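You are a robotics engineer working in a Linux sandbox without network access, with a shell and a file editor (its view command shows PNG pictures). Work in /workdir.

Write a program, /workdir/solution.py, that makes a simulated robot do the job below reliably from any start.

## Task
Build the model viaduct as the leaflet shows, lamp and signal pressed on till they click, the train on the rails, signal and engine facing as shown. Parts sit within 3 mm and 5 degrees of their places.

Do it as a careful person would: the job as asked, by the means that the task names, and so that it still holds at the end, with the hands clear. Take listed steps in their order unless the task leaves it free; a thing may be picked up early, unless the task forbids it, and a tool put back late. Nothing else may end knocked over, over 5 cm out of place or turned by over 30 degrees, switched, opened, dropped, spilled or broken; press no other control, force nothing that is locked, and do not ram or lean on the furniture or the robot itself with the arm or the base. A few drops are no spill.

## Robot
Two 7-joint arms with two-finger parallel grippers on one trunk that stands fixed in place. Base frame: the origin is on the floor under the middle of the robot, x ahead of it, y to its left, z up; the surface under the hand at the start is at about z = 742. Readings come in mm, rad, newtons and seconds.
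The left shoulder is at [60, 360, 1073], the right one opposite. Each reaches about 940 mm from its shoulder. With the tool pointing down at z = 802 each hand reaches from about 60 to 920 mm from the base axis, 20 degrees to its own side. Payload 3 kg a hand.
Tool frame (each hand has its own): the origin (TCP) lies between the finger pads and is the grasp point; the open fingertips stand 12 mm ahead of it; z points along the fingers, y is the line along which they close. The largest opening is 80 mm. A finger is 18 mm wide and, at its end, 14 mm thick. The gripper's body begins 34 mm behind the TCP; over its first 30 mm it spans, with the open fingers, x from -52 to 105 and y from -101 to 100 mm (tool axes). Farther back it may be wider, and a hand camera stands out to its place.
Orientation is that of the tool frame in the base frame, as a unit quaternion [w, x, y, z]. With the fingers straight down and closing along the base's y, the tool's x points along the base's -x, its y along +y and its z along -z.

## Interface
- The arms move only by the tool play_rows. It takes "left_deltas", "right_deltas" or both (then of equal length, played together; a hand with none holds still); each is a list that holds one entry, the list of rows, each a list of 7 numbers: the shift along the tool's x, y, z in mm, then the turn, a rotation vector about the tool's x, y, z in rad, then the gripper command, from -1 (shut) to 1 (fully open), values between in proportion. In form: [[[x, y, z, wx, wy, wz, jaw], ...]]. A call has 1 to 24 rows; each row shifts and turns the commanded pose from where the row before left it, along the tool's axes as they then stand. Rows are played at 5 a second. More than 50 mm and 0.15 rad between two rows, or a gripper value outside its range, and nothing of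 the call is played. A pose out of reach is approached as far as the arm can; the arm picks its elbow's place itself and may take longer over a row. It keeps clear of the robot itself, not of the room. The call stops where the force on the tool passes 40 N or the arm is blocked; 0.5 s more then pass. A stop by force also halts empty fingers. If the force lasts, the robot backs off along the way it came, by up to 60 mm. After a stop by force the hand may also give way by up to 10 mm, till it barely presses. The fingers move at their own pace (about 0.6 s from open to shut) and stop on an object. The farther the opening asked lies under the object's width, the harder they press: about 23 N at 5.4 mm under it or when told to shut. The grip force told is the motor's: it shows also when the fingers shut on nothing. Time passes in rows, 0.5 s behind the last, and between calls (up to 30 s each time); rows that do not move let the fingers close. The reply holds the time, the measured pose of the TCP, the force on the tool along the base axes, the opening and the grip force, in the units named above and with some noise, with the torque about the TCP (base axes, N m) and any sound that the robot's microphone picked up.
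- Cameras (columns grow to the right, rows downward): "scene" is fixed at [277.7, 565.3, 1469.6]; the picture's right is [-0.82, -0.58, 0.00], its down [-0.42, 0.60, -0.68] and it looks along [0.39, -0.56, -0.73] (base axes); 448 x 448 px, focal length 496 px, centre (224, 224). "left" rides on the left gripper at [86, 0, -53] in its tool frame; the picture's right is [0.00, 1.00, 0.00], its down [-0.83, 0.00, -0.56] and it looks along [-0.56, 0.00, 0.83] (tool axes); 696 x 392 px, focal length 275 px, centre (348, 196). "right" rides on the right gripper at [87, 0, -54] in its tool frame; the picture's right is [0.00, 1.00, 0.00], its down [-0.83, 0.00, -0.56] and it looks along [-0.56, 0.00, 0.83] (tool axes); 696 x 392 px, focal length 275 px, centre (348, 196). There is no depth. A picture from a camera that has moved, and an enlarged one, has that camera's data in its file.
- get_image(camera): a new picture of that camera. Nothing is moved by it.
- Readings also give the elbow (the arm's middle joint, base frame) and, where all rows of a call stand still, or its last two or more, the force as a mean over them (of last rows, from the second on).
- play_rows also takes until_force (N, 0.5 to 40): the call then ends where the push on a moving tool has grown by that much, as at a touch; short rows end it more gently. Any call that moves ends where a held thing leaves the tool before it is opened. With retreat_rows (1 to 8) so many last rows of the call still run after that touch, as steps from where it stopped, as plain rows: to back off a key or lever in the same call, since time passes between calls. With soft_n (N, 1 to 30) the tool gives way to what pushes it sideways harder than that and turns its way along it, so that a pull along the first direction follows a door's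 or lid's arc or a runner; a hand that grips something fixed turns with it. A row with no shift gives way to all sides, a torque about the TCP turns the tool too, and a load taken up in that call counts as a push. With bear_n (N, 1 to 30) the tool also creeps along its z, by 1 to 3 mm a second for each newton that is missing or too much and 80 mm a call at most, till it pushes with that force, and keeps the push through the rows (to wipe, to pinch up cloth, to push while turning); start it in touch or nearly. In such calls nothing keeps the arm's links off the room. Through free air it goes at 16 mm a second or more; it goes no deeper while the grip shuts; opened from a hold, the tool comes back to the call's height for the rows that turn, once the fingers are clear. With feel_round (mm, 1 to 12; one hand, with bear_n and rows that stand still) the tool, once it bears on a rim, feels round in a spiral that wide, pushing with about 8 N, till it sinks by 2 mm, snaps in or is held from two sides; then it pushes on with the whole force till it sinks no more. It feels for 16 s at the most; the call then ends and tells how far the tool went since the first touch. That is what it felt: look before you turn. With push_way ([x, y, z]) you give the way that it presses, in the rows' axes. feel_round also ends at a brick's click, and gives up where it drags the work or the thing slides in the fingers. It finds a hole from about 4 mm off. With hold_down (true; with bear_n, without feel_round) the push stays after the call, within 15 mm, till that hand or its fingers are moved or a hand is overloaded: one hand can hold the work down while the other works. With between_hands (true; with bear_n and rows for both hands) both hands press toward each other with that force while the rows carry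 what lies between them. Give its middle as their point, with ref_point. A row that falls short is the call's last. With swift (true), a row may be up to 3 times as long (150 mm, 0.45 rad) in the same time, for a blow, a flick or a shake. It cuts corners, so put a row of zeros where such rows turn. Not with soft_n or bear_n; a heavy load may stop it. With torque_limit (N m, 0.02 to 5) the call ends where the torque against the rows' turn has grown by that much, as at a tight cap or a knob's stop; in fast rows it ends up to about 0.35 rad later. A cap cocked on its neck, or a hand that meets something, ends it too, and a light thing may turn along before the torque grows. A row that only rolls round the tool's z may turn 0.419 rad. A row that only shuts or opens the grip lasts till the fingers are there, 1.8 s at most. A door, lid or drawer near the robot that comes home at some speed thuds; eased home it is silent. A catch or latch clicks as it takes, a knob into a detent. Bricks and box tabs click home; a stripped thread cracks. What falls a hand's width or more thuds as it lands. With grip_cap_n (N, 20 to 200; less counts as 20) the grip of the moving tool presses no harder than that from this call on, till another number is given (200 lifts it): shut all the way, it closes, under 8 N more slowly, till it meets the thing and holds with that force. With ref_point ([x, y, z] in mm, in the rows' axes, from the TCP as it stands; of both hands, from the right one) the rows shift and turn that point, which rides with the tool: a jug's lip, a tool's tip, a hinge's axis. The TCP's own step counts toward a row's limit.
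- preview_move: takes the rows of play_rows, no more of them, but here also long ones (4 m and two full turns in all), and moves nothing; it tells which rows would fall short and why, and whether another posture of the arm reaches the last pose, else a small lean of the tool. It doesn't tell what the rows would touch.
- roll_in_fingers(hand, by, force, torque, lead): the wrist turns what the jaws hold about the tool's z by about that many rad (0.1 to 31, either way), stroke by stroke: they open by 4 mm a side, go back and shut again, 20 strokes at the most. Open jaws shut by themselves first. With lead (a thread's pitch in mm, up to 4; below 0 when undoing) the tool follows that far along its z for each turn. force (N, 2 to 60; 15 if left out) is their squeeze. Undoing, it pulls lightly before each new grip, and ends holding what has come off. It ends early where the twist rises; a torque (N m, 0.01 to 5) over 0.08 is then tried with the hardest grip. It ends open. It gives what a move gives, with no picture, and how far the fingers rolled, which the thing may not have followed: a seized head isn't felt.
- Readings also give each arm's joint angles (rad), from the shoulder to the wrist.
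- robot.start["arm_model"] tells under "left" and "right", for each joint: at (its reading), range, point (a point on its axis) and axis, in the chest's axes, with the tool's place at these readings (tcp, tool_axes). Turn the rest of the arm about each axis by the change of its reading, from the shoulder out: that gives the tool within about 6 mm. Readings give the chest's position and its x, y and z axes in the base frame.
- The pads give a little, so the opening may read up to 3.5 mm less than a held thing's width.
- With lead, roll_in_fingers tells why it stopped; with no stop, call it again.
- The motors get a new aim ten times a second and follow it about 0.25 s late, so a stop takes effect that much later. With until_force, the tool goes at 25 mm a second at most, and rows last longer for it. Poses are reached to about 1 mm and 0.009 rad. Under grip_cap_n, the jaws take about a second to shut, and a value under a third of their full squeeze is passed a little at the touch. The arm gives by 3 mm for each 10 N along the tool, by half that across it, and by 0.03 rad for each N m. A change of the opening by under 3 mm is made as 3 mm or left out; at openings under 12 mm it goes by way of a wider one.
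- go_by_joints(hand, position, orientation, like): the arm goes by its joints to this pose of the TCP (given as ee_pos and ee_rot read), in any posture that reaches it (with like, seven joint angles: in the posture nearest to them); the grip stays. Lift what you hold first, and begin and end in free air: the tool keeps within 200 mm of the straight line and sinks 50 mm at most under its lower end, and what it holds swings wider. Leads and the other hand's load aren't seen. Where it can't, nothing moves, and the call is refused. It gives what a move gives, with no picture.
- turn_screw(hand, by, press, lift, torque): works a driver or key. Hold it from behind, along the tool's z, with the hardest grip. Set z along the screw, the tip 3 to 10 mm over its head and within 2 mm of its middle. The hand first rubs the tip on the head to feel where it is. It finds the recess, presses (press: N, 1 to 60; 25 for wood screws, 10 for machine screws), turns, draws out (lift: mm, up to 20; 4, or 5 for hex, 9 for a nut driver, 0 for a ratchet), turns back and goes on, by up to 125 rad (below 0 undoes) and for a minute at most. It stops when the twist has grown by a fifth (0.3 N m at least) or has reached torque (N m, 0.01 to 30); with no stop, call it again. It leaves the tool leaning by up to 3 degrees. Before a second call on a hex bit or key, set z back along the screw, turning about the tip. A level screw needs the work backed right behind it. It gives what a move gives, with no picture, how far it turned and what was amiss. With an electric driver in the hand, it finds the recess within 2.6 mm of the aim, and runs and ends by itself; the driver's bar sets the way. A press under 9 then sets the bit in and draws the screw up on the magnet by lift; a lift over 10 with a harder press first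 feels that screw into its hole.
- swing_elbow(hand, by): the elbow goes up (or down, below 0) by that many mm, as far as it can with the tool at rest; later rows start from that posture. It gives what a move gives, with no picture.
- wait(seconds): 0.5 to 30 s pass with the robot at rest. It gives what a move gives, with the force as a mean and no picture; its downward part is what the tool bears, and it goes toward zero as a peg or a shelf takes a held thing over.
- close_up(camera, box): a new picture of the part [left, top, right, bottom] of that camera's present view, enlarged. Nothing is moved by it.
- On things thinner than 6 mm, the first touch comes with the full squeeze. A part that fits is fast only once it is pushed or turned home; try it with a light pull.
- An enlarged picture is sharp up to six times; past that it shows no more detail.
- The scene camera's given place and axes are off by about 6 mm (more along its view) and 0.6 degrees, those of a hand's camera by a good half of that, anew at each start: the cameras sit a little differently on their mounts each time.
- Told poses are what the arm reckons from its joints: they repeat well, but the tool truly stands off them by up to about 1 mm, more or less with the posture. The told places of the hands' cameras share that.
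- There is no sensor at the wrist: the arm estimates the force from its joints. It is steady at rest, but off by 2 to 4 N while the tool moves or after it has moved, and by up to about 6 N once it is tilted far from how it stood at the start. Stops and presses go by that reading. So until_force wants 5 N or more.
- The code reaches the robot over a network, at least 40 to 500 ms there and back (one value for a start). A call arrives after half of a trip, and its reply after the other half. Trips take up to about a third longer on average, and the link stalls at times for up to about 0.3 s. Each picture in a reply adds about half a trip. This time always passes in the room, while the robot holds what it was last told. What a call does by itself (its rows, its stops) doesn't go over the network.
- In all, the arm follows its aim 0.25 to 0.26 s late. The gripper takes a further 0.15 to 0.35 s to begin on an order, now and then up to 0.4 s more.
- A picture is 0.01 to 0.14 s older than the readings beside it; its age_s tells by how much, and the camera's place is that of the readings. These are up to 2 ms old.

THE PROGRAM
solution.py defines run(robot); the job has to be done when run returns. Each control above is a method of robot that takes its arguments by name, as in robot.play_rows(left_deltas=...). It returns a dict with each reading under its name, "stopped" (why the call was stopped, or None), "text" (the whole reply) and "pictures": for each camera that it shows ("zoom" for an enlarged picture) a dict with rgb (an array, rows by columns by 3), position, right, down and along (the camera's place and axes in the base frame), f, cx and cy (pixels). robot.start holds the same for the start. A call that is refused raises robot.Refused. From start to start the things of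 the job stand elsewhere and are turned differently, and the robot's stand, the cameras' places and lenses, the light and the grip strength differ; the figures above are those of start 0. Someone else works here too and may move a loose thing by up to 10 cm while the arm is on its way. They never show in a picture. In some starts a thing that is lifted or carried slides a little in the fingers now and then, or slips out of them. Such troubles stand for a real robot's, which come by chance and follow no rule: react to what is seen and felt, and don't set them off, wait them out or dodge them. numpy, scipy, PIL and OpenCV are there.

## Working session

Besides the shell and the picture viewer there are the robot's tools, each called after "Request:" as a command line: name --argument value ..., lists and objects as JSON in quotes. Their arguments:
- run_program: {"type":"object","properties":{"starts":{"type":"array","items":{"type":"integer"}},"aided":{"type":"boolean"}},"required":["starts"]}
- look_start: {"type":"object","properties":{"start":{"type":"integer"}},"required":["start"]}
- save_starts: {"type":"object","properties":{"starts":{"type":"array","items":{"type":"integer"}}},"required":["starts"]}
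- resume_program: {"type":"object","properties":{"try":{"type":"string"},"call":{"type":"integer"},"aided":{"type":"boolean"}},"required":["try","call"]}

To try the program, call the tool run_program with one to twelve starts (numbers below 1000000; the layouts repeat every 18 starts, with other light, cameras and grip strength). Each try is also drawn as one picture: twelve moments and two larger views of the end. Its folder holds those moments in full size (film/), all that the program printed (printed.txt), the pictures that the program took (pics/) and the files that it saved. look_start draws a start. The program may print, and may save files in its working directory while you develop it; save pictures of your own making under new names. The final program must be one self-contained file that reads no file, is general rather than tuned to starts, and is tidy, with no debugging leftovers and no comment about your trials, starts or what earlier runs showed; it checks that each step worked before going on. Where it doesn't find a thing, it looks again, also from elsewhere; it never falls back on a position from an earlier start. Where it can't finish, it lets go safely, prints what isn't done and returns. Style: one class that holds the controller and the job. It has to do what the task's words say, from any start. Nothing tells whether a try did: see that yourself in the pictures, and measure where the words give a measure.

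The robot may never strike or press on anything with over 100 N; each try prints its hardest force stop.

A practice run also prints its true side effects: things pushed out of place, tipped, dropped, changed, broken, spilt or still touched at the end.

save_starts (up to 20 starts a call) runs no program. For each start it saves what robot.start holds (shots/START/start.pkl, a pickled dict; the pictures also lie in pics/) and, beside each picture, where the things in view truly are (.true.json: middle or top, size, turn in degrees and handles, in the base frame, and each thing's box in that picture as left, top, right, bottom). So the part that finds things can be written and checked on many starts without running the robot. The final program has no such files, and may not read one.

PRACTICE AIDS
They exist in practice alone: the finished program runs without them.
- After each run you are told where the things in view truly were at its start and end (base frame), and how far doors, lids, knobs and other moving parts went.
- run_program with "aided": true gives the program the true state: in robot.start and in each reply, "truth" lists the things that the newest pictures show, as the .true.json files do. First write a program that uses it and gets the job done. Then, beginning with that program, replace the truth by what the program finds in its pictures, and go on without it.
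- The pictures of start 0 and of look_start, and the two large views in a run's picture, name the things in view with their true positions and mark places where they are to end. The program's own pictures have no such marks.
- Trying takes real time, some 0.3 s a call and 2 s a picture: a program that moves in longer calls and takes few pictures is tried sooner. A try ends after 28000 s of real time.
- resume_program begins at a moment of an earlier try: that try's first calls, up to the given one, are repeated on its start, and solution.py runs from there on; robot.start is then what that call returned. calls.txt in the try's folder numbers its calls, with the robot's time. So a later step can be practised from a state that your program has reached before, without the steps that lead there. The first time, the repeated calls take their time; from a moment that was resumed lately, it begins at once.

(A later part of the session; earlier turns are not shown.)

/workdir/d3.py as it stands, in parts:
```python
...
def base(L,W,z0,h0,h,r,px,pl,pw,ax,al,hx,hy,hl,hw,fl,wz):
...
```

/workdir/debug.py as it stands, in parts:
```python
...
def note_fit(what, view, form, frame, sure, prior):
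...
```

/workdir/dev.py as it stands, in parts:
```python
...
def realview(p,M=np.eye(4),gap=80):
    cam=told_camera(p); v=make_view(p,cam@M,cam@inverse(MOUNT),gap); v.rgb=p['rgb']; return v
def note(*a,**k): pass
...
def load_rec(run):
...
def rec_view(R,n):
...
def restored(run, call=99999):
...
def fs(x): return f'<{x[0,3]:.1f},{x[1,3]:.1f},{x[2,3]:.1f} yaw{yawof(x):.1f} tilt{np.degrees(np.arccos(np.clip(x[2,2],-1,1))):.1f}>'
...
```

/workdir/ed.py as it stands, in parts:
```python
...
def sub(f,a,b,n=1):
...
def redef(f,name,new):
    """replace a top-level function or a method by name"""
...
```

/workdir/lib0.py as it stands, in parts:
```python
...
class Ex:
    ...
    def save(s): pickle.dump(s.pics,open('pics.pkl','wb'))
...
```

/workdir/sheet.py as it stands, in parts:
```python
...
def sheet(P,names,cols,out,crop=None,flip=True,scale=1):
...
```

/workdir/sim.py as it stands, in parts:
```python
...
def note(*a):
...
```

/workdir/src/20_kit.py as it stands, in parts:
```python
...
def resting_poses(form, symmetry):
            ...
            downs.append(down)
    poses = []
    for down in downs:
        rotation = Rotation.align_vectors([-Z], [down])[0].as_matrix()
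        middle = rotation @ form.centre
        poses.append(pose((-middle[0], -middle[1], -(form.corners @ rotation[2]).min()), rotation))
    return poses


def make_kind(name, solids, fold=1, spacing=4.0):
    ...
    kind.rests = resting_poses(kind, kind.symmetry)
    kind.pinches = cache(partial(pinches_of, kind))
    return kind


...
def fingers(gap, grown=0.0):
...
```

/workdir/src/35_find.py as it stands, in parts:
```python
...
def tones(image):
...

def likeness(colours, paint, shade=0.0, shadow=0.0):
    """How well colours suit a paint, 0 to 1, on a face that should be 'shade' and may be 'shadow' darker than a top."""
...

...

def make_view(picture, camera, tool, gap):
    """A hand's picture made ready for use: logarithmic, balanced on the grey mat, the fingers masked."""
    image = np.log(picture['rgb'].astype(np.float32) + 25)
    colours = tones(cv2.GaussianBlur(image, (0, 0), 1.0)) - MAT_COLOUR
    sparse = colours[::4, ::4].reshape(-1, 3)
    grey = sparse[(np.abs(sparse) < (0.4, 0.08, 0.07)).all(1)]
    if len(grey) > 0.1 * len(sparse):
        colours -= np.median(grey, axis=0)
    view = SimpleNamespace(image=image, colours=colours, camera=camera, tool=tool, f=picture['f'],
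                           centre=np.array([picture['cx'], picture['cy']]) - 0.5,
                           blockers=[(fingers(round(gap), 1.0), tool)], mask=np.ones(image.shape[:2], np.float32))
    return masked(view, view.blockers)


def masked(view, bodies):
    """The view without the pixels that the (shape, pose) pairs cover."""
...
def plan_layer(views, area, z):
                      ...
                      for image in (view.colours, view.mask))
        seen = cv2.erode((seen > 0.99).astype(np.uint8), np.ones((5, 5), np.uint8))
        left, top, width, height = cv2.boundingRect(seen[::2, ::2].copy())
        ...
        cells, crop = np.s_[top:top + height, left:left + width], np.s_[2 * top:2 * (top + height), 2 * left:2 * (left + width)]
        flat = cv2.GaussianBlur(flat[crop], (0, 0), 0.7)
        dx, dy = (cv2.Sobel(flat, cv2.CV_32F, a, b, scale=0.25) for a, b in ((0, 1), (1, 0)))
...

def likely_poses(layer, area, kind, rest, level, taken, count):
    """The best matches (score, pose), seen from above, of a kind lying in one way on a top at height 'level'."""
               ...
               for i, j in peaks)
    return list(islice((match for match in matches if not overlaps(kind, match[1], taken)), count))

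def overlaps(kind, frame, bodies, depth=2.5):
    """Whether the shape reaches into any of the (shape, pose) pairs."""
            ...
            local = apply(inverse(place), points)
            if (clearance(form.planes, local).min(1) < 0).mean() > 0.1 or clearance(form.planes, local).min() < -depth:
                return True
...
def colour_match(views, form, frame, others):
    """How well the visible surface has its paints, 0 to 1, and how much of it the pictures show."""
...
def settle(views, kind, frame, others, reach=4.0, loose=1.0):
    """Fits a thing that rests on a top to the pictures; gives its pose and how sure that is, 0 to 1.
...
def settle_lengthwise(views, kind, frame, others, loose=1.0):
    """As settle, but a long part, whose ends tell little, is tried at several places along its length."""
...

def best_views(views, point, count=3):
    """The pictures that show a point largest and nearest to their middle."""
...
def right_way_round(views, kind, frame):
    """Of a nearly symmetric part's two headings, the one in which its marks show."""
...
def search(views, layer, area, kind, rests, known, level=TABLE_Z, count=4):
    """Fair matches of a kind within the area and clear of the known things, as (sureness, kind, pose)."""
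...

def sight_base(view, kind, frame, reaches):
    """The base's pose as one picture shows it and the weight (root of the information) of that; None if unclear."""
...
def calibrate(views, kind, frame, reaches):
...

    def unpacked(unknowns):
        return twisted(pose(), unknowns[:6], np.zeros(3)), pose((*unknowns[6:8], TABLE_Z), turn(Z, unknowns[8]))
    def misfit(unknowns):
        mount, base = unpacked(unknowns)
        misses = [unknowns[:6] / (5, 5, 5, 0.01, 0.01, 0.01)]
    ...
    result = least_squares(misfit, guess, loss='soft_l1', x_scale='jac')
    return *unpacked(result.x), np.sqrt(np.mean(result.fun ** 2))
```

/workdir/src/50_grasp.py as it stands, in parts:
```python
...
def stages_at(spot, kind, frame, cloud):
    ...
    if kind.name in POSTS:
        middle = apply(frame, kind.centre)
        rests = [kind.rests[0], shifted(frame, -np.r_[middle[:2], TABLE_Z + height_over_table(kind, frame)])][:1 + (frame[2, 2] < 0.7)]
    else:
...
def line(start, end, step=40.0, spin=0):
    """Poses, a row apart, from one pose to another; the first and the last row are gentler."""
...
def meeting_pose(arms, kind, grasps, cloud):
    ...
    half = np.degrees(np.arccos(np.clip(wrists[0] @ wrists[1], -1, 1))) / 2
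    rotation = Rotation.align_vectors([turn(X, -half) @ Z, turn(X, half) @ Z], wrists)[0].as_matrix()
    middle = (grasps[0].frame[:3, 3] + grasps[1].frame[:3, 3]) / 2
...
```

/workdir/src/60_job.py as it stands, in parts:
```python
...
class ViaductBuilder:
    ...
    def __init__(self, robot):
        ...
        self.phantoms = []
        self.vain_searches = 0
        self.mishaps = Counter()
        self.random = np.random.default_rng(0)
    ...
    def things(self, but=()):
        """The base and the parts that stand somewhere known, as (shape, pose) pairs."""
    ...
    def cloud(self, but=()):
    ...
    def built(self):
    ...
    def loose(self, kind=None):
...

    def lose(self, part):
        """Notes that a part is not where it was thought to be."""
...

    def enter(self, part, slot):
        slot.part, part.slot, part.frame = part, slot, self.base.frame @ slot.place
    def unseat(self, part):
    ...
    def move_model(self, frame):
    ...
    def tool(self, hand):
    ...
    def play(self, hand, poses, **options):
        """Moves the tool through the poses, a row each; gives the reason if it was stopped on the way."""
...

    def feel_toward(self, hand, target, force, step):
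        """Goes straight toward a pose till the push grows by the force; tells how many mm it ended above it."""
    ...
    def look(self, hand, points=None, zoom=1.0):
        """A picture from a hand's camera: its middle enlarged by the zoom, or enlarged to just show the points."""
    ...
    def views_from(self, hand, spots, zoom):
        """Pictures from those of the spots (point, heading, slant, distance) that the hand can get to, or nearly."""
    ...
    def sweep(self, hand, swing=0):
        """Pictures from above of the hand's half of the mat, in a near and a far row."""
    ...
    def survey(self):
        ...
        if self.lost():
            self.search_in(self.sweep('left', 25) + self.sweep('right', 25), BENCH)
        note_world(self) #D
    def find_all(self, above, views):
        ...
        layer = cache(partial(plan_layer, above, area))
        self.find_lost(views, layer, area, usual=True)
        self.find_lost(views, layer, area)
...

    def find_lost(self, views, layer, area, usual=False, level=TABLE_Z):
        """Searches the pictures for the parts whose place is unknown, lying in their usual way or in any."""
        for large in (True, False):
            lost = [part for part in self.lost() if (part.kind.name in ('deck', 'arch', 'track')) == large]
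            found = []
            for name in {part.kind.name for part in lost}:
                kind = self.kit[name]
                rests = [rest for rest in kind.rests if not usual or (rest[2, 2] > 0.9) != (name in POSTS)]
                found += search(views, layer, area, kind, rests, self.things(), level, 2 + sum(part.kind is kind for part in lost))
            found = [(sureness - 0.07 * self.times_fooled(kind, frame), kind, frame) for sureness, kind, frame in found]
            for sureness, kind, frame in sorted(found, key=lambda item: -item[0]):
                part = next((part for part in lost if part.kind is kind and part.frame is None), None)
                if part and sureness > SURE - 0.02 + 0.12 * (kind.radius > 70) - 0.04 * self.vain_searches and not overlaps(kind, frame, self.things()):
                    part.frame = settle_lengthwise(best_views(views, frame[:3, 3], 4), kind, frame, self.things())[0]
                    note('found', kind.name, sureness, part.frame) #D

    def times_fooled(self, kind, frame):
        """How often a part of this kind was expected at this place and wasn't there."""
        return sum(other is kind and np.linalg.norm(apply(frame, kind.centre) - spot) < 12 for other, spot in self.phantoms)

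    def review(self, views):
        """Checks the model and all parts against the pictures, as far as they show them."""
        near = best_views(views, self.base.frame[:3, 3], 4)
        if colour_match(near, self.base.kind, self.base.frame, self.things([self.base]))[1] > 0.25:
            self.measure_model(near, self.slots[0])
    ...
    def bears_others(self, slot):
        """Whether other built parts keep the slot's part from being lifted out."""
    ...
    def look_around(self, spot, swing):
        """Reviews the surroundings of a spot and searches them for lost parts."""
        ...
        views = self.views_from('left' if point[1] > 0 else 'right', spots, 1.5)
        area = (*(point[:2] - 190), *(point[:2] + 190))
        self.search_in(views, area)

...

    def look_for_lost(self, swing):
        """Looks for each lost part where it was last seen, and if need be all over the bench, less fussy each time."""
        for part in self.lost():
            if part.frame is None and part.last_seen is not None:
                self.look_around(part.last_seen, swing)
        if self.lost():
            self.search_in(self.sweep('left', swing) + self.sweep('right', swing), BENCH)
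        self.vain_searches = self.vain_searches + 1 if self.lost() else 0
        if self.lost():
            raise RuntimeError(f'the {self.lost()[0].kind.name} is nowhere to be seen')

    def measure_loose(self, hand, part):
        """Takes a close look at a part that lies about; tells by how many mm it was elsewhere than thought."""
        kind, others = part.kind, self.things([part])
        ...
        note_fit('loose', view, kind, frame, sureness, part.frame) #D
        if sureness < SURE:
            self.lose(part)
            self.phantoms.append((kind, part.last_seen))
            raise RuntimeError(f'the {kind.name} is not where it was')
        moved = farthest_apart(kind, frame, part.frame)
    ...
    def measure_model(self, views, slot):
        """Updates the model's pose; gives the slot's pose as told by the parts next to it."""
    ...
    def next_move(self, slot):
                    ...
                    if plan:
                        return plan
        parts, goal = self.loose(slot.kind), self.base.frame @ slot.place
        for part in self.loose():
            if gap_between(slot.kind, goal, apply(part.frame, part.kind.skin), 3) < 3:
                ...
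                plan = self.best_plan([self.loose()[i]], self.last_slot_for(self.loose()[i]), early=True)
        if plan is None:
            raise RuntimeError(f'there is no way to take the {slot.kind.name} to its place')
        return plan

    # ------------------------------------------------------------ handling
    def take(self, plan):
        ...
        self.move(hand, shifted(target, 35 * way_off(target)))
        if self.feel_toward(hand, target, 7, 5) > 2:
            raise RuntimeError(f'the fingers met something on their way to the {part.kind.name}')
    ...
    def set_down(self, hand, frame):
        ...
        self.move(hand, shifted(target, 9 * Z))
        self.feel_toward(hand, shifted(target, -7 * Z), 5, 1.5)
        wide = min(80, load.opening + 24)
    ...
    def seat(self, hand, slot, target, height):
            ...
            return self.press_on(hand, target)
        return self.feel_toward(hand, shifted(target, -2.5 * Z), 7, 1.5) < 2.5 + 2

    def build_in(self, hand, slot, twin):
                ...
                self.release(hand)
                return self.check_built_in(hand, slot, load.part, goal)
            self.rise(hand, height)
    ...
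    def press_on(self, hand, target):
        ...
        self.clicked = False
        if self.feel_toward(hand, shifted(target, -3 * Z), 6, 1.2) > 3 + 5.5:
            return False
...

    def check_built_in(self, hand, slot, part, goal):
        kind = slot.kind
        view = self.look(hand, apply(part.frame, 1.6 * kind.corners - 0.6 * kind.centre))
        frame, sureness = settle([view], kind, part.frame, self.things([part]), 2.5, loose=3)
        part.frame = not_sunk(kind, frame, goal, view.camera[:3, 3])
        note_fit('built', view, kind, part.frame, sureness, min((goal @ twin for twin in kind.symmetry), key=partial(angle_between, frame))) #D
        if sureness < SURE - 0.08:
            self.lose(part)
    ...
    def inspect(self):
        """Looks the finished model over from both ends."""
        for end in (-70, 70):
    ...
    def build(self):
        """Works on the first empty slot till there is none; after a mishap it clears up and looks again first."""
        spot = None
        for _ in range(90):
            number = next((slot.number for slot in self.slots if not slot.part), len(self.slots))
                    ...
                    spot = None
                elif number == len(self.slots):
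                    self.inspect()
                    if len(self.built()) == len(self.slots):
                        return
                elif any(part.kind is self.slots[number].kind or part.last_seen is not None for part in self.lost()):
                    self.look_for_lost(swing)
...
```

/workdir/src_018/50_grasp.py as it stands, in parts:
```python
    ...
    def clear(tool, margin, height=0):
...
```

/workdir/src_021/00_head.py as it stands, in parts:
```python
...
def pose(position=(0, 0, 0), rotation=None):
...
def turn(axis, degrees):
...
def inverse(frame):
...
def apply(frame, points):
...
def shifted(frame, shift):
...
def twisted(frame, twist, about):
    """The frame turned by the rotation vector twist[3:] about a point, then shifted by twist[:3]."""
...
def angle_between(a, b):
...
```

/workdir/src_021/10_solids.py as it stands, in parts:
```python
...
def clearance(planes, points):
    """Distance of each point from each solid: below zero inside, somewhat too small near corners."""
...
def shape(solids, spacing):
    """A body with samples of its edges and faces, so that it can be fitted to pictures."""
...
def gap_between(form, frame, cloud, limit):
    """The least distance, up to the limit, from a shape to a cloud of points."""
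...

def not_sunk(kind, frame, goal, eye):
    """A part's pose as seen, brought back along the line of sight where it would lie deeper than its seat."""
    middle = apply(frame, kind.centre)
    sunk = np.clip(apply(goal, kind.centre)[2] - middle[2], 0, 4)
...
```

View /workdir/v/fit.png

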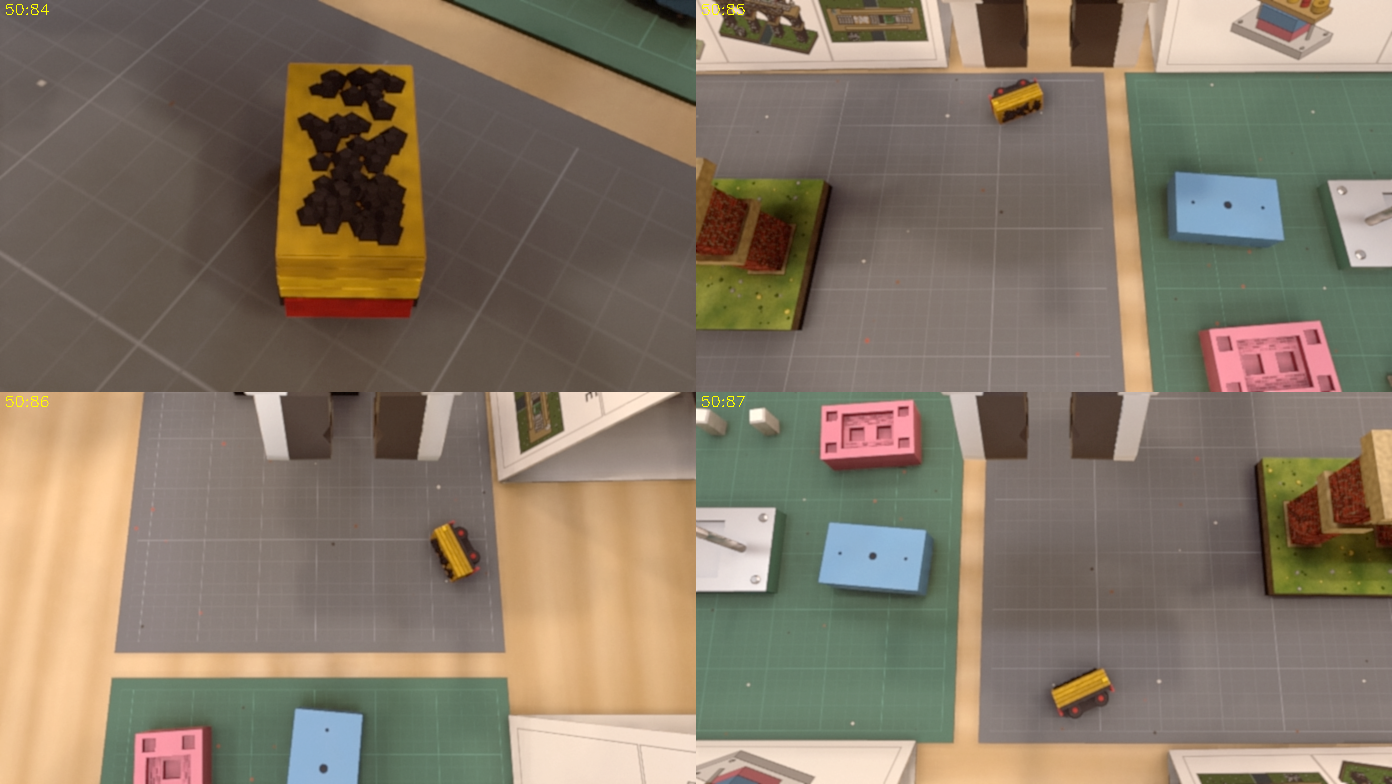

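```bash
cd /workdir && export OMP_NUM_THREADS=1 OPENBLAS_NUM_THREADS=1 && cat > d31.py <<'EOF'
from dev import *
run='021_start50'; R=load_rec(run); B=restored(run,380); views=[rec_view(R,n) for n in (85,86,87)]
k=B.kit['wagon']; w=[p for p in B.parts if p.kind is k][0]; w.frame=None
area=(769-190,-437-190,769+190,-437+190); layer=cache(partial(plan_layer,views,area))
for rest in k.rests:
    print(fs(rest),[(round(float(s),3),fs(T)) for s,T in likely_poses(layer,area,k,rest,TABLE_Z,B.things(),2)])
res=sorted(search(views,layer,area,k,k.rests,B.things(),count=3),key=lambda r:-r[0])
for s,_,T in res: print(round(s,2),fs(T))
T=res[0][2]
for v in views:
    own,sup,_=snap_to_edges([v],k,T,B.things(),stiffness_of((1,1,.5),(.5,.5,1)),spreads=(.8,.4)); print(sup,colour_match([v],k,own,B.things()))
def crop(v,T,ov):
    c=project(v,apply(T,k.centre))[0]; s=5; M=np.array([[s,0,220-s*c[0]],[0,s,220-s*c[1]]]); img=cv2.warpAffine(v.rgb,M,(440,440),flags=cv2.INTER_CUBIC)
    t=trace_edges(v,k,T,[],1,.3); P=apply(T,k.edges.points[t.index]);H=k.edges.half[t.index]@T[:3,:3].T*.5
    for p,q in zip(project(v,P-H)[0]@M[:,:2].T+M[:,2],project(v,P+H)[0]@M[:,:2].T+M[:,2]): cv2.line(img,tuple(np.rint(p*16).astype(int)),tuple(np.rint(q*16).astype(int)),(0,255,255),1,cv2.LINE_AA,4)
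    return img
ims={str(i):crop(v,T,1) for i,v in enumerate(views)}; sheet(ims,list(ims),3,'v/fit.png')
EOF
python d31.py
```

```text
<-0.0,-0.0,-0.0 yaw0.0 tilt0.0> [(0.331, '<857.0,-409.0,742.0 yaw117.7 tilt0.0>'), (0.131, '<917.0,-365.0,742.0 yaw0.0 tilt0.0>')]
<-13.2,-0.0,22.5 yaw180.0 tilt90.8> [(0.052, '<862.4,-400.4,764.5 yaw30.0 tilt90.8>'), (0.045, '<829.6,-419.6,764.5 yaw-150.0 tilt90.8>')]
<-0.0,-13.2,11.9 yaw0.0 tilt90.0> [(0.296, '<834.7,-417.7,754.0 yaw-69.2 tilt90.0>'), (0.26, '<871.3,-406.3,754.0 yaw110.8 tilt90.0>')]
<-0.0,-0.0,26.4 yaw180.0 tilt180.0> [(0.135, '<755.0,-273.0,768.4 yaw180.0 tilt180.0>'), (0.105, '<757.0,-285.0,768.4 yaw90.0 tilt180.0>')]
0.33 <856.6,-411.0,741.3 yaw113.9 tilt1.9>
0.27 <871.0,-404.8,754.5 yaw113.3 tilt89.4>
0.14 <836.0,-419.0,753.8 yaw-67.3 tilt90.6>
0.11 <865.7,-394.0,764.7 yaw31.6 tilt91.5>
0.06 <880.1,-407.6,768.4 yaw90.9 tilt179.7>
0.04 <917.3,-530.1,742.0 yaw0.6 tilt0.2>
0.5820206632933286 (0.39535477727985563, 0.9151515151515152)
0.7012199050205388 (0.46305710656418203, 1.0)
0.676083085434303 (0.8530563219269927, 1.0)
```

View /workdir/v/fit.png

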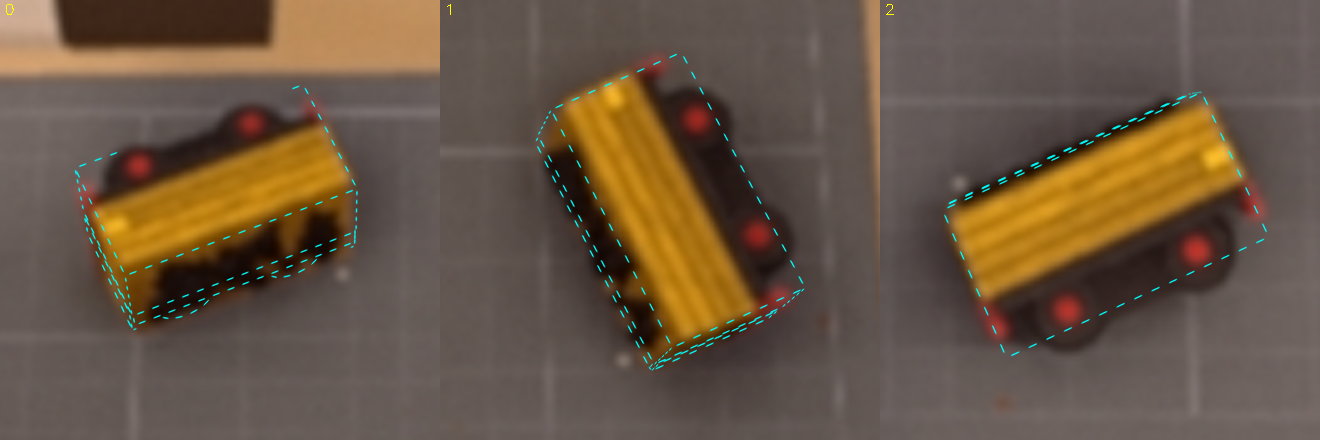

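```bash
cd /workdir && export OMP_NUM_THREADS=1 OPENBLAS_NUM_THREADS=1 && sed -i 's/^T=res\[0\]\[2\]/T=res[1][2]/' d31.py && python d31.py | tail -3; python zf.py 50:$(grep -E "loose.*wagon" runs/021_start50/log.txt | sed -n 3p | sed -E 's/.* v([0-9]+) .*/\1/') >/dev/null; cp v/fit.png v/fit2.png; python d31.py >/dev/null; python - <<'EOF'
from PIL import Image
a,b=Image.open('/workdir/v/fit.png'),Image.open('/workdir/v/fit2.png'); c=Image.new('RGB',(a.width+b.width,440)); c.paste(a,(0,0)); c.paste(b,(a.width,0)); c.resize((1320,330)).save('/workdir/v/fit.png')
EOF
grep -E "(loose|load).*wagon" runs/021_start50/log.txt | cut -c1-110; grep -n "def shape" -A48 src/10_solids.py | cut -d- -f2-
```

```text
0.5963572411477149 (0.610518115014099, 0.9083333333333333)
0.5947018005209573 (0.7342361117724445, 1.0)
0.5397507351459456 (0.6997251453114508, 1.0)
[1125s c376] loose v84 wagon 0.94 <769.4,-437.2,742.5 yaw-57.9 tilt1.6> d [ 0.9 -0.8 -0.2] [ 1.9  0.  -0.1]
[1957s c614] loose v173 wagon 0.25 <913.4,-366.7,742.0 yaw-89.9 tilt0.6> d [ 3.6 -2.4 -0. ] [-0.1 -0.1  0.1]
[2426s c730] loose v214 wagon 0.55 <869.2,-405.8,753.3 yaw113.8 tilt89.7> d [-2.1 -2.  -0.5] [-0.4 -0.   2.2]
[2442s c737] load v215 wagon 0.21 <718.5,-135.4,891.6 yaw-89.8 tilt1.5> d [ 0.  -0.1  0.1] [-0.3 -1.8  0.1]
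[2447s c740] load v216 wagon 0.55 <737.0,-79.2,899.0 yaw-90.4 tilt92.7> d [ 5.9 -0.1 12.3] [ -0.4 -93.   -0.5]
[2502s c759] loose v220 wagon 0.63 <506.3,-26.2,751.6 yaw0.5 tilt88.4> d [-0.2  0.9 -1.2] [ 0.8 -1.   0.2]
[2517s c766] load v221 wagon 0.30 <717.5,-134.9,891.5 yaw-90.8 tilt0.8> d [ 0.4 -0.2  0.6] [0.2 0.8 0.1]
[2522s c769] load v222 wagon 0.43 <718.1,-79.2,872.8 yaw-89.9 tilt0.5> d [-0.3  0.4  0. ] [ 0.   0.6 -0. ]
143:def shape(solids, spacing):
    """A body with samples of its edges and faces, so that it can be fitted to pictures."""
    form = body(solids)
    form.edges = edge_samples(solids, form.planes, spacing)
    form.faces = face_samples(solids, form.planes, spacing * 0.8)
    form.skin = np.vstack([form.corners, form.edges.points, form.faces.points[::2]])
    form.members = [(form, pose())]
    return form


def assembly(members):
    """Several (shape, pose) pairs as one shape, good for fitting its edges."""
    def gathered(field, moved):
        return np.concatenate([moved(frame, getattr(form.edges, field)) for form, frame in members])

    def turned(frame, vectors):
        return vectors @ frame[:3, :3].T

    edges = SimpleNamespace(points=gathered('points', apply), half=gathered('half', turned),
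                            normals=gathered('normals', turned), crisp=gathered('crisp', lambda _, crisp: crisp))
    low, high = edges.points.min(0), edges.points.max(0)
    return SimpleNamespace(edges=edges, members=members, centre=(low + high) / 2, radius=np.linalg.norm(high - low) / 2)


def gap_between(form, frame, cloud, limit):
    """The least distance, up to the limit, from a shape to a cloud of points."""
    local = (cloud - frame[:3, 3]) @ frame[:3, :3]
    for axis in (2, 0, 1):
        local = local[(local[:, axis] > form.low[axis] - limit) & (local[:, axis] < form.high[axis] + limit)]
    return min(limit, clearance(form.planes, local).min()) if len(local) else limit


def height_over_table(form, frames):
    """The height of a shape's lowest corner, for one pose or an array of them."""
    return (frames[..., 2, :3] @ form.corners.T).min(-1) + frames[..., 2, 3] - TABLE_Z


def farthest_apart(form, a, b):
    """How far any corner of a shape lies apart in two poses."""
    return np.linalg.norm(apply(a, form.corners) - apply(b, form.corners), axis=1).max()


def sits_at(kind, frame, goal):
    """Whether a part sits well within the job's bounds of a pose, or of one that looks the same."""
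    if kind.name == 'lamp':
        goal = upright_like(goal, frame)
    near = np.linalg.norm(apply(frame, kind.centre) - apply(goal, kind.centre)) < 2.5
    return near and min(angle_between(frame, goal @ twin) for twin in kind.symmetry) < 4
```

View /workdir/v/fit.png

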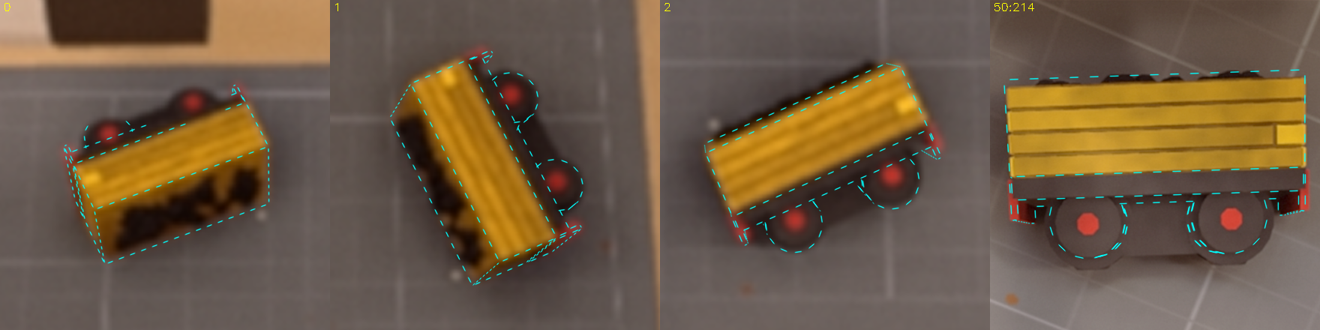

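```bash
cd /workdir && export OMP_NUM_THREADS=1 OPENBLAS_NUM_THREADS=1 && sed -n 1,19p src/30_fit.py; grep -n "\.image\|\.colours\|\.mask\|not_sunk" src/*.py | cut -c1-150; cp -r src src_tmp0; cat > p46.py <<'EOF'
from ed import *
# --- seat checks
s=open(S).read(); i=s.index('\n\ndef not_sunk'); open(S,'w').write(s[:i].rstrip('\n')+'''


def nearest_twin(kind, goal, frame):
    """Of the poses in which a part looks as it does at the goal, the one nearest to a given pose."""
    return min((goal @ twin for twin in kind.symmetry), key=partial(angle_between, frame))
''')
sub(F,'''def best_views(''','''def settle_seated(views, kind, goal, others):
    """As settle, for a part that should sit at a goal and can't lie deeper than that."""
    frame, sureness = settle(views, kind, goal, others, 2.5, loose=3)
    sunk = apply(frame, kind.centre)[2] < apply(goal, kind.centre)[2] - 0.5
    return settle(views, kind, goal, others, 2.5, loose=0.5) if sunk else (frame, sureness)


def best_views(''')
redef(J,'check_built_in','''
    def check_built_in(self, hand, slot, part, goal):
        view = self.look(hand, apply(goal, 1.6 * slot.kind.corners - 0.6 * slot.kind.centre))
        if not self.seen_seated([view], part, slot, goal):
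            raise RuntimeError(f'the {slot.kind.name} does not sit right')
        self.enter(part, slot)
''')
redef(J,'review','''
    def seen_seated(self, views, part, slot, goal):
        """Whether the pictures show a part in a slot, going by the slot's pose as thought or as they show it."""
        frame, sureness = settle_seated(views, part.kind, goal, self.things([part]))
        note_fit('built', views[0], part.kind, frame, sureness, goal) #D
        return sureness > SURE - 0.08 and (sits_at(part.kind, frame, goal) or sits_at(part.kind, frame, self.measure_model(views, slot)))

    def review(self, views):
        """Checks the model and all parts against the pictures, as far as they show them."""
        near = best_views(views, self.base.frame[:3, 3], 4)
        if colour_match(near, self.base.kind, self.base.frame, self.things([self.base]))[1] > 0.25:
            self.measure_model(near, self.slots[0])
        for part in self.parts:
            if part.frame is not None and not (part.slot and self.bears_others(part.slot)):
                near = best_views(views, apply(part.frame, part.kind.centre))
                if colour_match(near, part.kind, part.frame, self.things([part]))[1] > 0.55:
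                    self.review_part(near, part)

    def review_part(self, views, part):
        for slot in self.slots:
            if slot.kind is part.kind and (slot.part is None or slot.part is part):
                goal = nearest_twin(part.kind, self.base.frame @ slot.place, part.frame)
                if farthest_apart(part.kind, part.frame, goal) < 9 and self.seen_seated(views, part, slot, goal):
                    part.frame = self.base.frame @ slot.place
                    return
        self.unseat(part)
        part.frame, sureness = settle(views, part.kind, part.frame, self.things([part]))
        note('review', part.kind.name, sureness, part.frame) #D
        if sureness < SURE - 0.08 + 0.25 * (height_over_table(part.kind, part.frame) > 5):
            self.lose(part)
''')
# --- false touches
redef(J,'feel_toward','''
    def feel_toward(self, hand, target, force, step, slack=np.inf):
        """Goes straight toward a pose till the push grows by the force; tells whether it got within 'slack' mm of its height.

        The force reading wanders, so a stop short of that counts only if it happens again.
        """
        for _ in range(2):
            self.play(hand, line(self.aim[hand], target, step), until_force=force)
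            if self.tool(hand)[2, 3] - target[2, 3] < slack:
                return True
        return False
''')
sub(J,"if self.feel_toward(hand, target, 7, 5) > 2:","if not self.feel_toward(hand, target, 7, 5, slack=2):")
sub(J,"return self.feel_toward(hand, shifted(target, -2.5 * Z), 7, 1.5) < 2.5 + 2","return self.feel_toward(hand, shifted(target, -2.5 * Z), 7, 1.5, slack=4.5)")
sub(J,"if self.feel_toward(hand, shifted(target, -3 * Z), 6, 1.2) > 3 + 5.5:","if not self.feel_toward(hand, shifted(target, -3 * Z), 6, 1.2, slack=8.5):")
sub(J,"self.feel_toward(hand, shifted(target, -7 * Z), 5, 1.5)","self.feel_toward(hand, shifted(target, -7 * Z), 5, 1.5, slack=10)")
# --- hand-over warning
sub(G,"""    rotation = Rotation.align_vectors([turn(X, -half)""","""    if not 3 < half < 87:
        return None
    rotation = Rotation.align_vectors([turn(X, -half)""")
# --- inspection before the train
sub(J,"""        spot = None
        for _ in range(90):""","""        spot = inspected = None
        for _ in range(90):""")
sub(J,"""                elif number == len(self.slots):
                    self.inspect()
                    if len(self.built()) == len(self.slots):
                        return
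""","""                elif number in (len(self.slots) - len(TRAIN), len(self.slots)) and number != inspected:
                    self.inspect()
                    inspected = number if all(slot.part for slot in self.slots[:number]) else None
                elif number == len(self.slots):
                    return
""")
sub(J,'"""Looks the finished model over from both ends."""','"""Looks the model over from both ends."""')
EOF
python p46.py
```

```text
# ---------------------------------------------------------------- fitting a shape to pictures

def project(view, points):
    """Pixel (array) coordinates of the points, and their depth."""
    local = (points - view.camera[:3, 3]) @ view.camera[:3, :3]
    depth = np.maximum(local[..., 2], 1e-3)
    return local[..., :2] / depth[..., None] * view.f + view.centre, depth


def in_picture(view, pixels, margin=0):
    size = np.array(view.image.shape[1::-1]) - 1
    return ((pixels > margin) & (pixels < size - margin)).all(-1)


def lookup(image, pixels):
    grid = pixels.reshape(len(pixels), -1, 2).astype(np.float32)
    values = cv2.remap(image, grid, None, cv2.INTER_LINEAR, borderMode=cv2.BORDER_REPLICATE)
    return values.reshape(pixels.shape[:-1] + image.shape[2:])

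src/10_solids.py:193:def not_sunk(kind, frame, goal, eye):
src/30_fit.py:11:    size = np.array(view.image.shape[1::-1]) - 1
src/30_fit.py:62:    profile = lookup(view.image, grid).mean(2)
src/35_find.py:64:    mask = view.mask.copy()
src/35_find.py:87:                      for image in (view.colours, view.mask))
src/35_find.py:193:            suits.setdefault(paint, []).extend(likeness(lookup(view.colours, pixels[chosen]), paint, shade, shadow))
src/35_find.py:236:        edge = min(*pixel, *(np.array(view.image.shape[1::-1]) - pixel))
src/35_find.py:251:            total += likeness(lookup(view.colours, pixels), paint) @ in_picture(view, pixels)
src/60_job.py:355:                    frame = not_sunk(part.kind, frame, part.frame, np.mean([view.camera[:3, 3] for view in near], axis=0))
src/60_job.py:749:        part.frame = not_sunk(kind, frame, goal, view.camera[:3, 3])
```

```bash
cd /workdir && export OMP_NUM_THREADS=1 OPENBLAS_NUM_THREADS=1 && cat > p47.py <<'EOF'
from ed import *
# --- compact views
sub(T,"profile = lookup(view.image, grid).mean(2)","profile = log_light(lookup(view.image, grid)).mean(2)")
sub(T,"def lookup(image, pixels):",'''def log_light(rgb):
    return np.log(rgb.astype(np.float32) + 25)


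def lookup(image, pixels):''')
redef(F,'make_view','''
def make_view(picture, camera, tool, gap):
    """A hand's picture made ready for use: with its colours balanced on the grey mat, and the fingers masked."""
    image = np.ascontiguousarray(picture['rgb'], np.uint8)
    colours = tones(cv2.GaussianBlur(log_light(image), (0, 0), 1.0)) - MAT_COLOUR
    sparse = colours[::4, ::4].reshape(-1, 3)
    grey = sparse[(np.abs(sparse) < (0.4, 0.08, 0.07)).all(1)]
    if len(grey) > 0.1 * len(sparse):
        colours -= np.median(grey, axis=0)
    view = SimpleNamespace(image=image, colours=packed(colours), camera=camera, tool=tool, f=picture['f'],
                           centre=np.array([picture['cx'], picture['cy']]) - 0.5,
                           blockers=[(fingers(round(gap), 1.0), tool)], mask=np.full(image.shape[:2], 255, np.uint8))
    return masked(view, view.blockers)
''')
sub(F,"def likeness(",'''def packed(colours):
    return np.rint(80 * colours + 110).clip(0, 255).astype(np.uint8)


def unpacked(colours):
    return (colours.astype(np.float32) - 110) / 80


def likeness(''')
sub(F,"cv2.erode((seen > 0.99)","cv2.erode((seen == 255)")
sub(F,"flat = cv2.GaussianBlur(flat[crop], (0, 0), 0.7)","flat = cv2.GaussianBlur(unpacked(flat[crop]), (0, 0), 0.7)")
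sub(F,"likeness(lookup(view.colours, pixels[chosen]), paint","likeness(unpacked(lookup(view.colours, pixels[chosen])), paint")
sub(F,"likeness(lookup(view.colours, pixels), paint)","likeness(unpacked(lookup(view.colours, pixels)), paint)")
sub(F,"def unpacked(unknowns):","def poses_of(unknowns):"); sub(F,"mount, base = unpacked(unknowns)","mount, base = poses_of(unknowns)"); sub(F,"*unpacked(result.x)","*poses_of(result.x)")
# --- leaning poses
sub(K,"""    poses = []
    for down in downs:
        rotation = Rotation.align_vectors([-Z], [down])[0].as_matrix()
        middle = rotation @ form.centre
        poses.append(pose((-middle[0], -middle[1], -(form.corners @ rotation[2]).min()), rotation))
    return poses
""",'''    return [lowered(form, down) for down in downs]


def leaning_poses(form, symmetry):
    """Poses in which a shape stands on one of its edges, as it does when it leans on something."""
    downs = []
    for axis, angle in product((X, Y, Z), np.arange(0, 360, 22.5)):
        down = turn(axis, angle) @ np.roll(axis, 1)
        low = np.ptp(form.corners @ down) < 105
        if low and angle % 90 and all(down @ twin[:3, :3] @ other < 0.98 for other in downs for twin in symmetry):
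            downs.append(down)
    return [lowered(form, down) for down in downs]


def lowered(form, down):
    """The pose in which one of a shape's directions points down, with its centre over the origin and its lowest point at zero."""
    rotation = Rotation.align_vectors([-Z], [down])[0].as_matrix()
    middle = rotation @ form.centre
    return pose((-middle[0], -middle[1], -(form.corners @ rotation[2]).min()), rotation)
''')
sub(K,"    kind.pinches = cache","    kind.leanings = leaning_poses(kind, kind.symmetry)\n    kind.pinches = cache")
redef(F,'search','''
def search(views, layer, area, kind, rests, known, level=TABLE_Z, count=4, loose=1.0):
    """Fair matches of a kind within the area and clear of the known things, as (sureness, kind, pose)."""
    guesses, wanted = [], (18 if kind.radius < 40 else 8) * count // (1 + len(rests) // 2)
    for rest in rests:
        for score, frame in likely_poses(layer, area, kind, rest, level, known, max(3, wanted), 1.5 + loose):
            near = best_views(views, apply(frame, kind.centre))
            for guess in (frame, twisted(frame, np.r_[0, 0, 0, 0, 0, np.pi], apply(frame, kind.centre))):
                if guess is frame or all(angle_between(guess, frame @ twin) > 20 for twin in kind.symmetry):
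                    colour, showing = colour_match(near, kind, guess, known)
                    guesses.append((colour * min(1.0, 0.4 + showing) * score ** 0.5, guess, near))
    found = []
    for _, guess, near in sorted(guesses, key=lambda item: -item[0])[:2 * count + len(rests) - 1]:
        frame, sureness = settle(near, kind, guess, known, loose=loose)
        if loose > 1:
            frame, sureness = settle(near, kind, frame, known, 2, loose)
        if not overlaps(kind, frame, known, 2.5 + loose / 4):
            found.append((sureness, kind, right_way_round(best_views(views, frame[:3, 3], 8), kind, frame)))
    return found
''')
sub(F,"def likely_poses(layer, area, kind, rest, level, taken, count):","def likely_poses(layer, area, kind, rest, level, taken, count, depth):")
sub(F,"if not overlaps(kind, match[1], taken)), count))","if not overlaps(kind, match[1], taken, depth)), count))")
sub(F,"if (clearance(form.planes, local).min(1) < 0).mean() > 0.1 or","if (clearance(form.planes, local).min(1) < 0).mean() > 0.04 * depth or")
redef(J,'find_lost','''
    def find_lost(self, views, layer, area, usual=False, level=TABLE_Z):
        """Searches the pictures for parts never seen, lying in their usual way, or for all lost parts, lying in any.

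        Matches that are too poor to rely on are kept as hints.
        """
        for large in (True, False):
            lost = [part for part in self.lost() if (part.kind.name in ('deck', 'arch', 'track')) == large
                    and (part.last_seen is None or not usual)]
            found = []
            for name in sorted({part.kind.name for part in lost}):
                kind = self.kit[name]
                rests = [rest for rest in kind.rests if not usual or (rest[2, 2] > 0.9) != (name in POSTS)]
                found += search(views, layer, area, kind, rests, self.things(), level, 2 + sum(part.kind is kind for part in lost))
            found = [(sureness - 0.07 * self.times_fooled(kind, frame), kind, frame) for sureness, kind, frame in found]
            for sureness, kind, frame in sorted(found, key=lambda item: -item[0]):
                part = next((part for part in lost if part.kind is kind and part.frame is None), None)
                if part and not overlaps(kind, frame, self.things()):
                    if sureness > SURE - 0.02 + 0.12 * (kind.radius > 70) + 0.14 * (not usual):
                        part.frame = settle_lengthwise(best_views(views, frame[:3, 3], 4), kind, frame, self.things())[0]
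                        note('found', kind.name, sureness, part.frame) #D
                    else:
                        self.hints.append((sureness, kind, frame))
''')
sub(J,"""        return sum(other is kind and np.linalg.norm(apply(frame, kind.centre) - spot) < 12 for other, spot in self.phantoms)""",
"""        middle = apply(frame, kind.centre)
        return sum(other is kind and np.linalg.norm(middle - spot) < 0.6 * kind.radius for other, spot in self.phantoms)""")
sub(J,"        self.vain_searches = 0\n","        self.hints = []\n")
redef(J,'search_in','''
    def search_in(self, views, area, swing=0):
        """Reviews what the pictures show, searches them for lost parts, and takes a closer look at the best hints."""
        self.review(views)
        self.hints = []
        layer = cache(partial(plan_layer, views, area))
        self.find_lost(views, layer, area, usual=True)
        for height in [0, self.base.kind.high[2]] + [slot.place[2, 3] + slot.kind.high[2] for slot in self.built() if slot.number in (5, 9)]:
            self.find_lost(views, layer, area, level=TABLE_Z + height)
        for part in self.lost():
            hints = sorted((hint for hint in self.hints if hint[1] is part.kind and hint[0] > 0.08), key=lambda hint: -hint[0])
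            tried = []
            for _, kind, frame in hints:
                spot = apply(frame, kind.centre)
                fresh = all(np.linalg.norm(spot[:2] - other[:2]) > 20 + kind.radius / 2 for other in tried)
                if part.frame is None and len(tried) < 2 and fresh and not overlaps(kind, frame, self.things()):
                    tried.append(spot)
                    self.look_closely(part, spot, swing)

    def look_closely(self, part, spot, swing):
        """Looks for a lost part at a spot from close by: in its slot, or lying or leaning on whatever is there."""
        kind = part.kind
        spots = [(spot, heading + swing, slant, 170 + kind.radius) for heading, slant in ((0, 25), (70, 20), (-70, 20), (180, 8))]
        views = self.views_from('left' if spot[1] > 0 else 'right', spots, 1.4)
        for slot in self.slots if views else ():
            goal = self.base.frame @ slot.place
            if slot.kind is kind and not slot.part and np.linalg.norm(apply(goal, kind.centre) - spot) < 25:
                if self.seen_seated(views, part, slot, goal):
                    part.frame = goal
                    return
        sureness, part.frame = search_closely(views, kind, spot, self.things())
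        note('closely', kind.name, spot, len(views), sureness, part.frame) #D
        if sureness < SURE - 0.08:
            self.phantoms.append((kind, spot))
            part.frame = None
''')
sub(F,"def sight_base(",'''def search_closely(views, kind, spot, known):
    """The best match, as (sureness, pose), of a kind that lies or leans near a spot, on the table or on known things."""
    reach = kind.radius + 45
    area = (*(spot[:2] - reach), *(spot[:2] + reach))
    layer = cache(partial(plan_layer, views, area))
    skins = [apply(frame, form.skin) for form, frame in known]
    beneath = [skin[np.linalg.norm(skin[:, :2] - spot[:2], axis=1) < 25, 2] for skin in skins]
    tops = sorted({TABLE_Z + 8 * round((heights.max() - TABLE_Z) / 8) for heights in beneath if len(heights)})
    best = 0.0, None
    for level, rests in product([TABLE_Z, *tops[-3:]] if views else (), (kind.rests, kind.leanings)):
        for sureness, _, frame in search(views, layer, area, kind, rests, known, level, 2, loose=5):
            flat = height_over_table(kind, frame) < 4 and max(frame[2, :3] @ (rest @ twin)[2, :3] for rest in kind.rests for twin in kind.symmetry) > 0.99
            propped = gap_between(kind, frame, np.vstack(skins), 6) < 5
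            sureness -= 0 if flat else 0.05 if propped else 0.2
            if sureness > best[0]:
                best = sureness, frame
    return best


def sight_base(''')
sub(J,"""        area = (*(point[:2] - 190), *(point[:2] + 190))
        self.search_in(views, area)""","""        self.search_in(views, (*(point[:2] - 190), *(point[:2] + 190)), swing)""")
redef(J,'look_for_lost','''
    def look_for_lost(self, swing):
        """Looks for each lost part where it was last seen, and if need be all over the bench."""
        for part in self.lost():
            if part.frame is None and part.last_seen is not None and gap_between(part.kind, pose(part.last_seen), self.cloud(), 15) < 15:
                self.look_closely(part, part.last_seen, swing) if part.last_seen[2] > TABLE_Z + 70 else 0
            if part.frame is None and part.last_seen is not None:
                self.look_around(part.last_seen, swing)
        if self.lost():
            self.search_in(self.sweep('left', swing) + self.sweep('right', swing), BENCH, swing)
        if self.lost():
            raise RuntimeError(f'the {self.lost()[0].kind.name} is nowhere to be seen')
''')
sub(J,"""            if part.frame is None and part.last_seen is not None and gap_between(part.kind, pose(part.last_seen), self.cloud(), 15) < 15:
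                self.look_closely(part, part.last_seen, swing) if part.last_seen[2] > TABLE_Z + 70 else 0
""","""            if part.frame is None and part.last_seen is not None and self.on_model(part.last_seen):
                self.look_closely(part, part.last_seen, swing)
""")
sub(J,"    def lose(self, part):",'''    def on_model(self, point):
        return (np.abs(apply(inverse(self.base.frame), point)) < (*self.base.kind.high[:2], 160)).all()

    def lose(self, part):''')
sub(J,"""        if sureness < SURE:
            self.lose(part)
            self.phantoms.append((kind, part.last_seen))
""","""        if sureness < SURE - 0.05 * min(2, self.times_fooled(kind, part.frame)):
            self.doubt(part)
""")
sub(J,"    def enter(self, part, slot):",'''    def doubt(self, part):
        """As lose, for a part that may never have been where it was thought to be."""
        self.lose(part)
        self.phantoms.append((part.kind, part.last_seen))

    def enter(self, part, slot):''')
sub(J,"""        if plan is None:
            raise RuntimeError(f'there is no way""","""        if plan is None:
            for part in parts:
                self.doubt(part)
            raise RuntimeError(f'there is no way""")
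sub(J,"""                    return plan
                raise RuntimeError(f'the {part.kind.name} is in the way')""","""                    return plan
                self.doubt(part)
                raise RuntimeError(f'the {part.kind.name} is in the way')""")
redef(J,'check_built_in','''
    def check_built_in(self, hand, slot, part, goal):
        view = self.look(hand, apply(goal, 1.6 * slot.kind.corners - 0.6 * slot.kind.centre))
        if not self.seen_seated([view], part, slot, goal):
            self.lose(part)
            raise RuntimeError(f'the {slot.kind.name} does not sit right')
        self.enter(part, slot)
''')
EOF
python p47.py; sed -i 's/image=np.log(p\[.rgb.\].astype(np.float32)+25)/image=p["rgb"]/' dev.py; cat > d32.py <<'EOF'
from dev import *
import dev
# replays the seat checks and the inspections of recorded runs
for run in sys.argv[1:]:
    R=load_rec(run); V={r['n']:r for r in R if r['what']=='view'}; out=[]; log=[]
    dev.note_fit=lambda what,v,k,T,s,G: log.append((what,s,(inverse(G)@T)[:3,3],angle_between(T,G)))
    S=[r['call'] for r in R if r['what']=='state']
    for r in R:
        if r['what']=='built':
            B=restored(run,V[r['n']]['call']-1); k=B.kit[r['name']]; slot=[s for s in B.slots if not s.part][0]
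            if slot.kind is not k: continue
            site=[q for q in R if q['what']=='site' and q['n']<r['n']][-1]; B.move_model(site['prior'])
            part=B.loose(k)[0]; part.frame=r['prior']; log.clear()
            try: ok=B.seen_seated([rec_view(R,r['n'])],part,slot,r['prior'])
            except RuntimeError: ok='ERR'
            if ok is not True and ok!=True or len(log)>1 or log[0][1]<.5: out.append(f"v{r['n']}{k.name[:4]} {ok} {log[0][1]:.2f}({r['sure']:.2f}) {log[0][2].round(1)}")
    B=restored(run)
    if len(B.built())==16:
        ns=[n for n in V if V[n]['call']>B.call][:4]
        for pair in (ns[:2],ns[2:]):
            log.clear(); B.review([rec_view(R,n) for n in pair]); b=[l for l in log if l[0]=='built']
            out.append(f"| {len(B.built())} n{len(b)} min{min(l[1] for l in b):.2f} far{max(np.linalg.norm(l[2]) for l in b):.1f} ang{max(l[3] for l in b):.1f}")
    print(run[9:],' '.join(out),flush=True)
EOF
(python d32.py 019_start{23,27,28,30,33,34} 021_start{38,39} > o1.txt 2>&1 &) ; python d32.py 021_start{42,43,44,47,49,50,53} 2>&1 | tail -12; sleep 10; tail -12 o1.txt
```

```text
42 | 16 n5 min0.58 far1.2 ang2.1 | 16 n6 min0.42 far0.9 ang1.6
43 v85para False 0.87(0.89) [-4.5  0.2 -0. ] | 16 n6 min0.47 far1.4 ang3.8 | 16 n6 min0.49 far0.9 ang2.6
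44 v76para False 0.70(0.80) [ 3.  -1.4 -0.1]
47 v26abut False 0.19(0.19) [-0.8 -1.9 -0.3] v97wago False 0.29(0.33) [-0.1 -2.   0. ]
49 | 16 n6 min0.46 far1.2 ang4.7 | 16 n6 min0.54 far0.9 ang2.2
50 | 16 n5 min0.47 far1.9 ang3.5 | 15 n6 min0.34 far3.1 ang2.9
53 v93engi False 0.32(0.29) [ 1.5 -3.4 -0.2]
23 v62deck True 0.73(0.73) [-2.8 -1.  -0.1] | 16 n6 min0.56 far1.0 ang1.9 | 15 n6 min0.46 far3.6 ang1.9
27 | 16 n5 min0.44 far2.1 ang1.7 | 16 n6 min0.36 far2.4 ang3.4
Traceback (most recent call last):
  File "/workdir/d32.py", line 22, in <module>
    out.append(f"| {len(B.built())} n{len(b)} min{min(l[1] for l in b):.2f} far{max(np.linalg.norm(l[2]) for l in b):.1f} ang{max(l[3] for l in b):.1f}")
                                                  ~~~^^^^^^^^^^^^^^^^^
ValueError: min() iterable argument is empty
```

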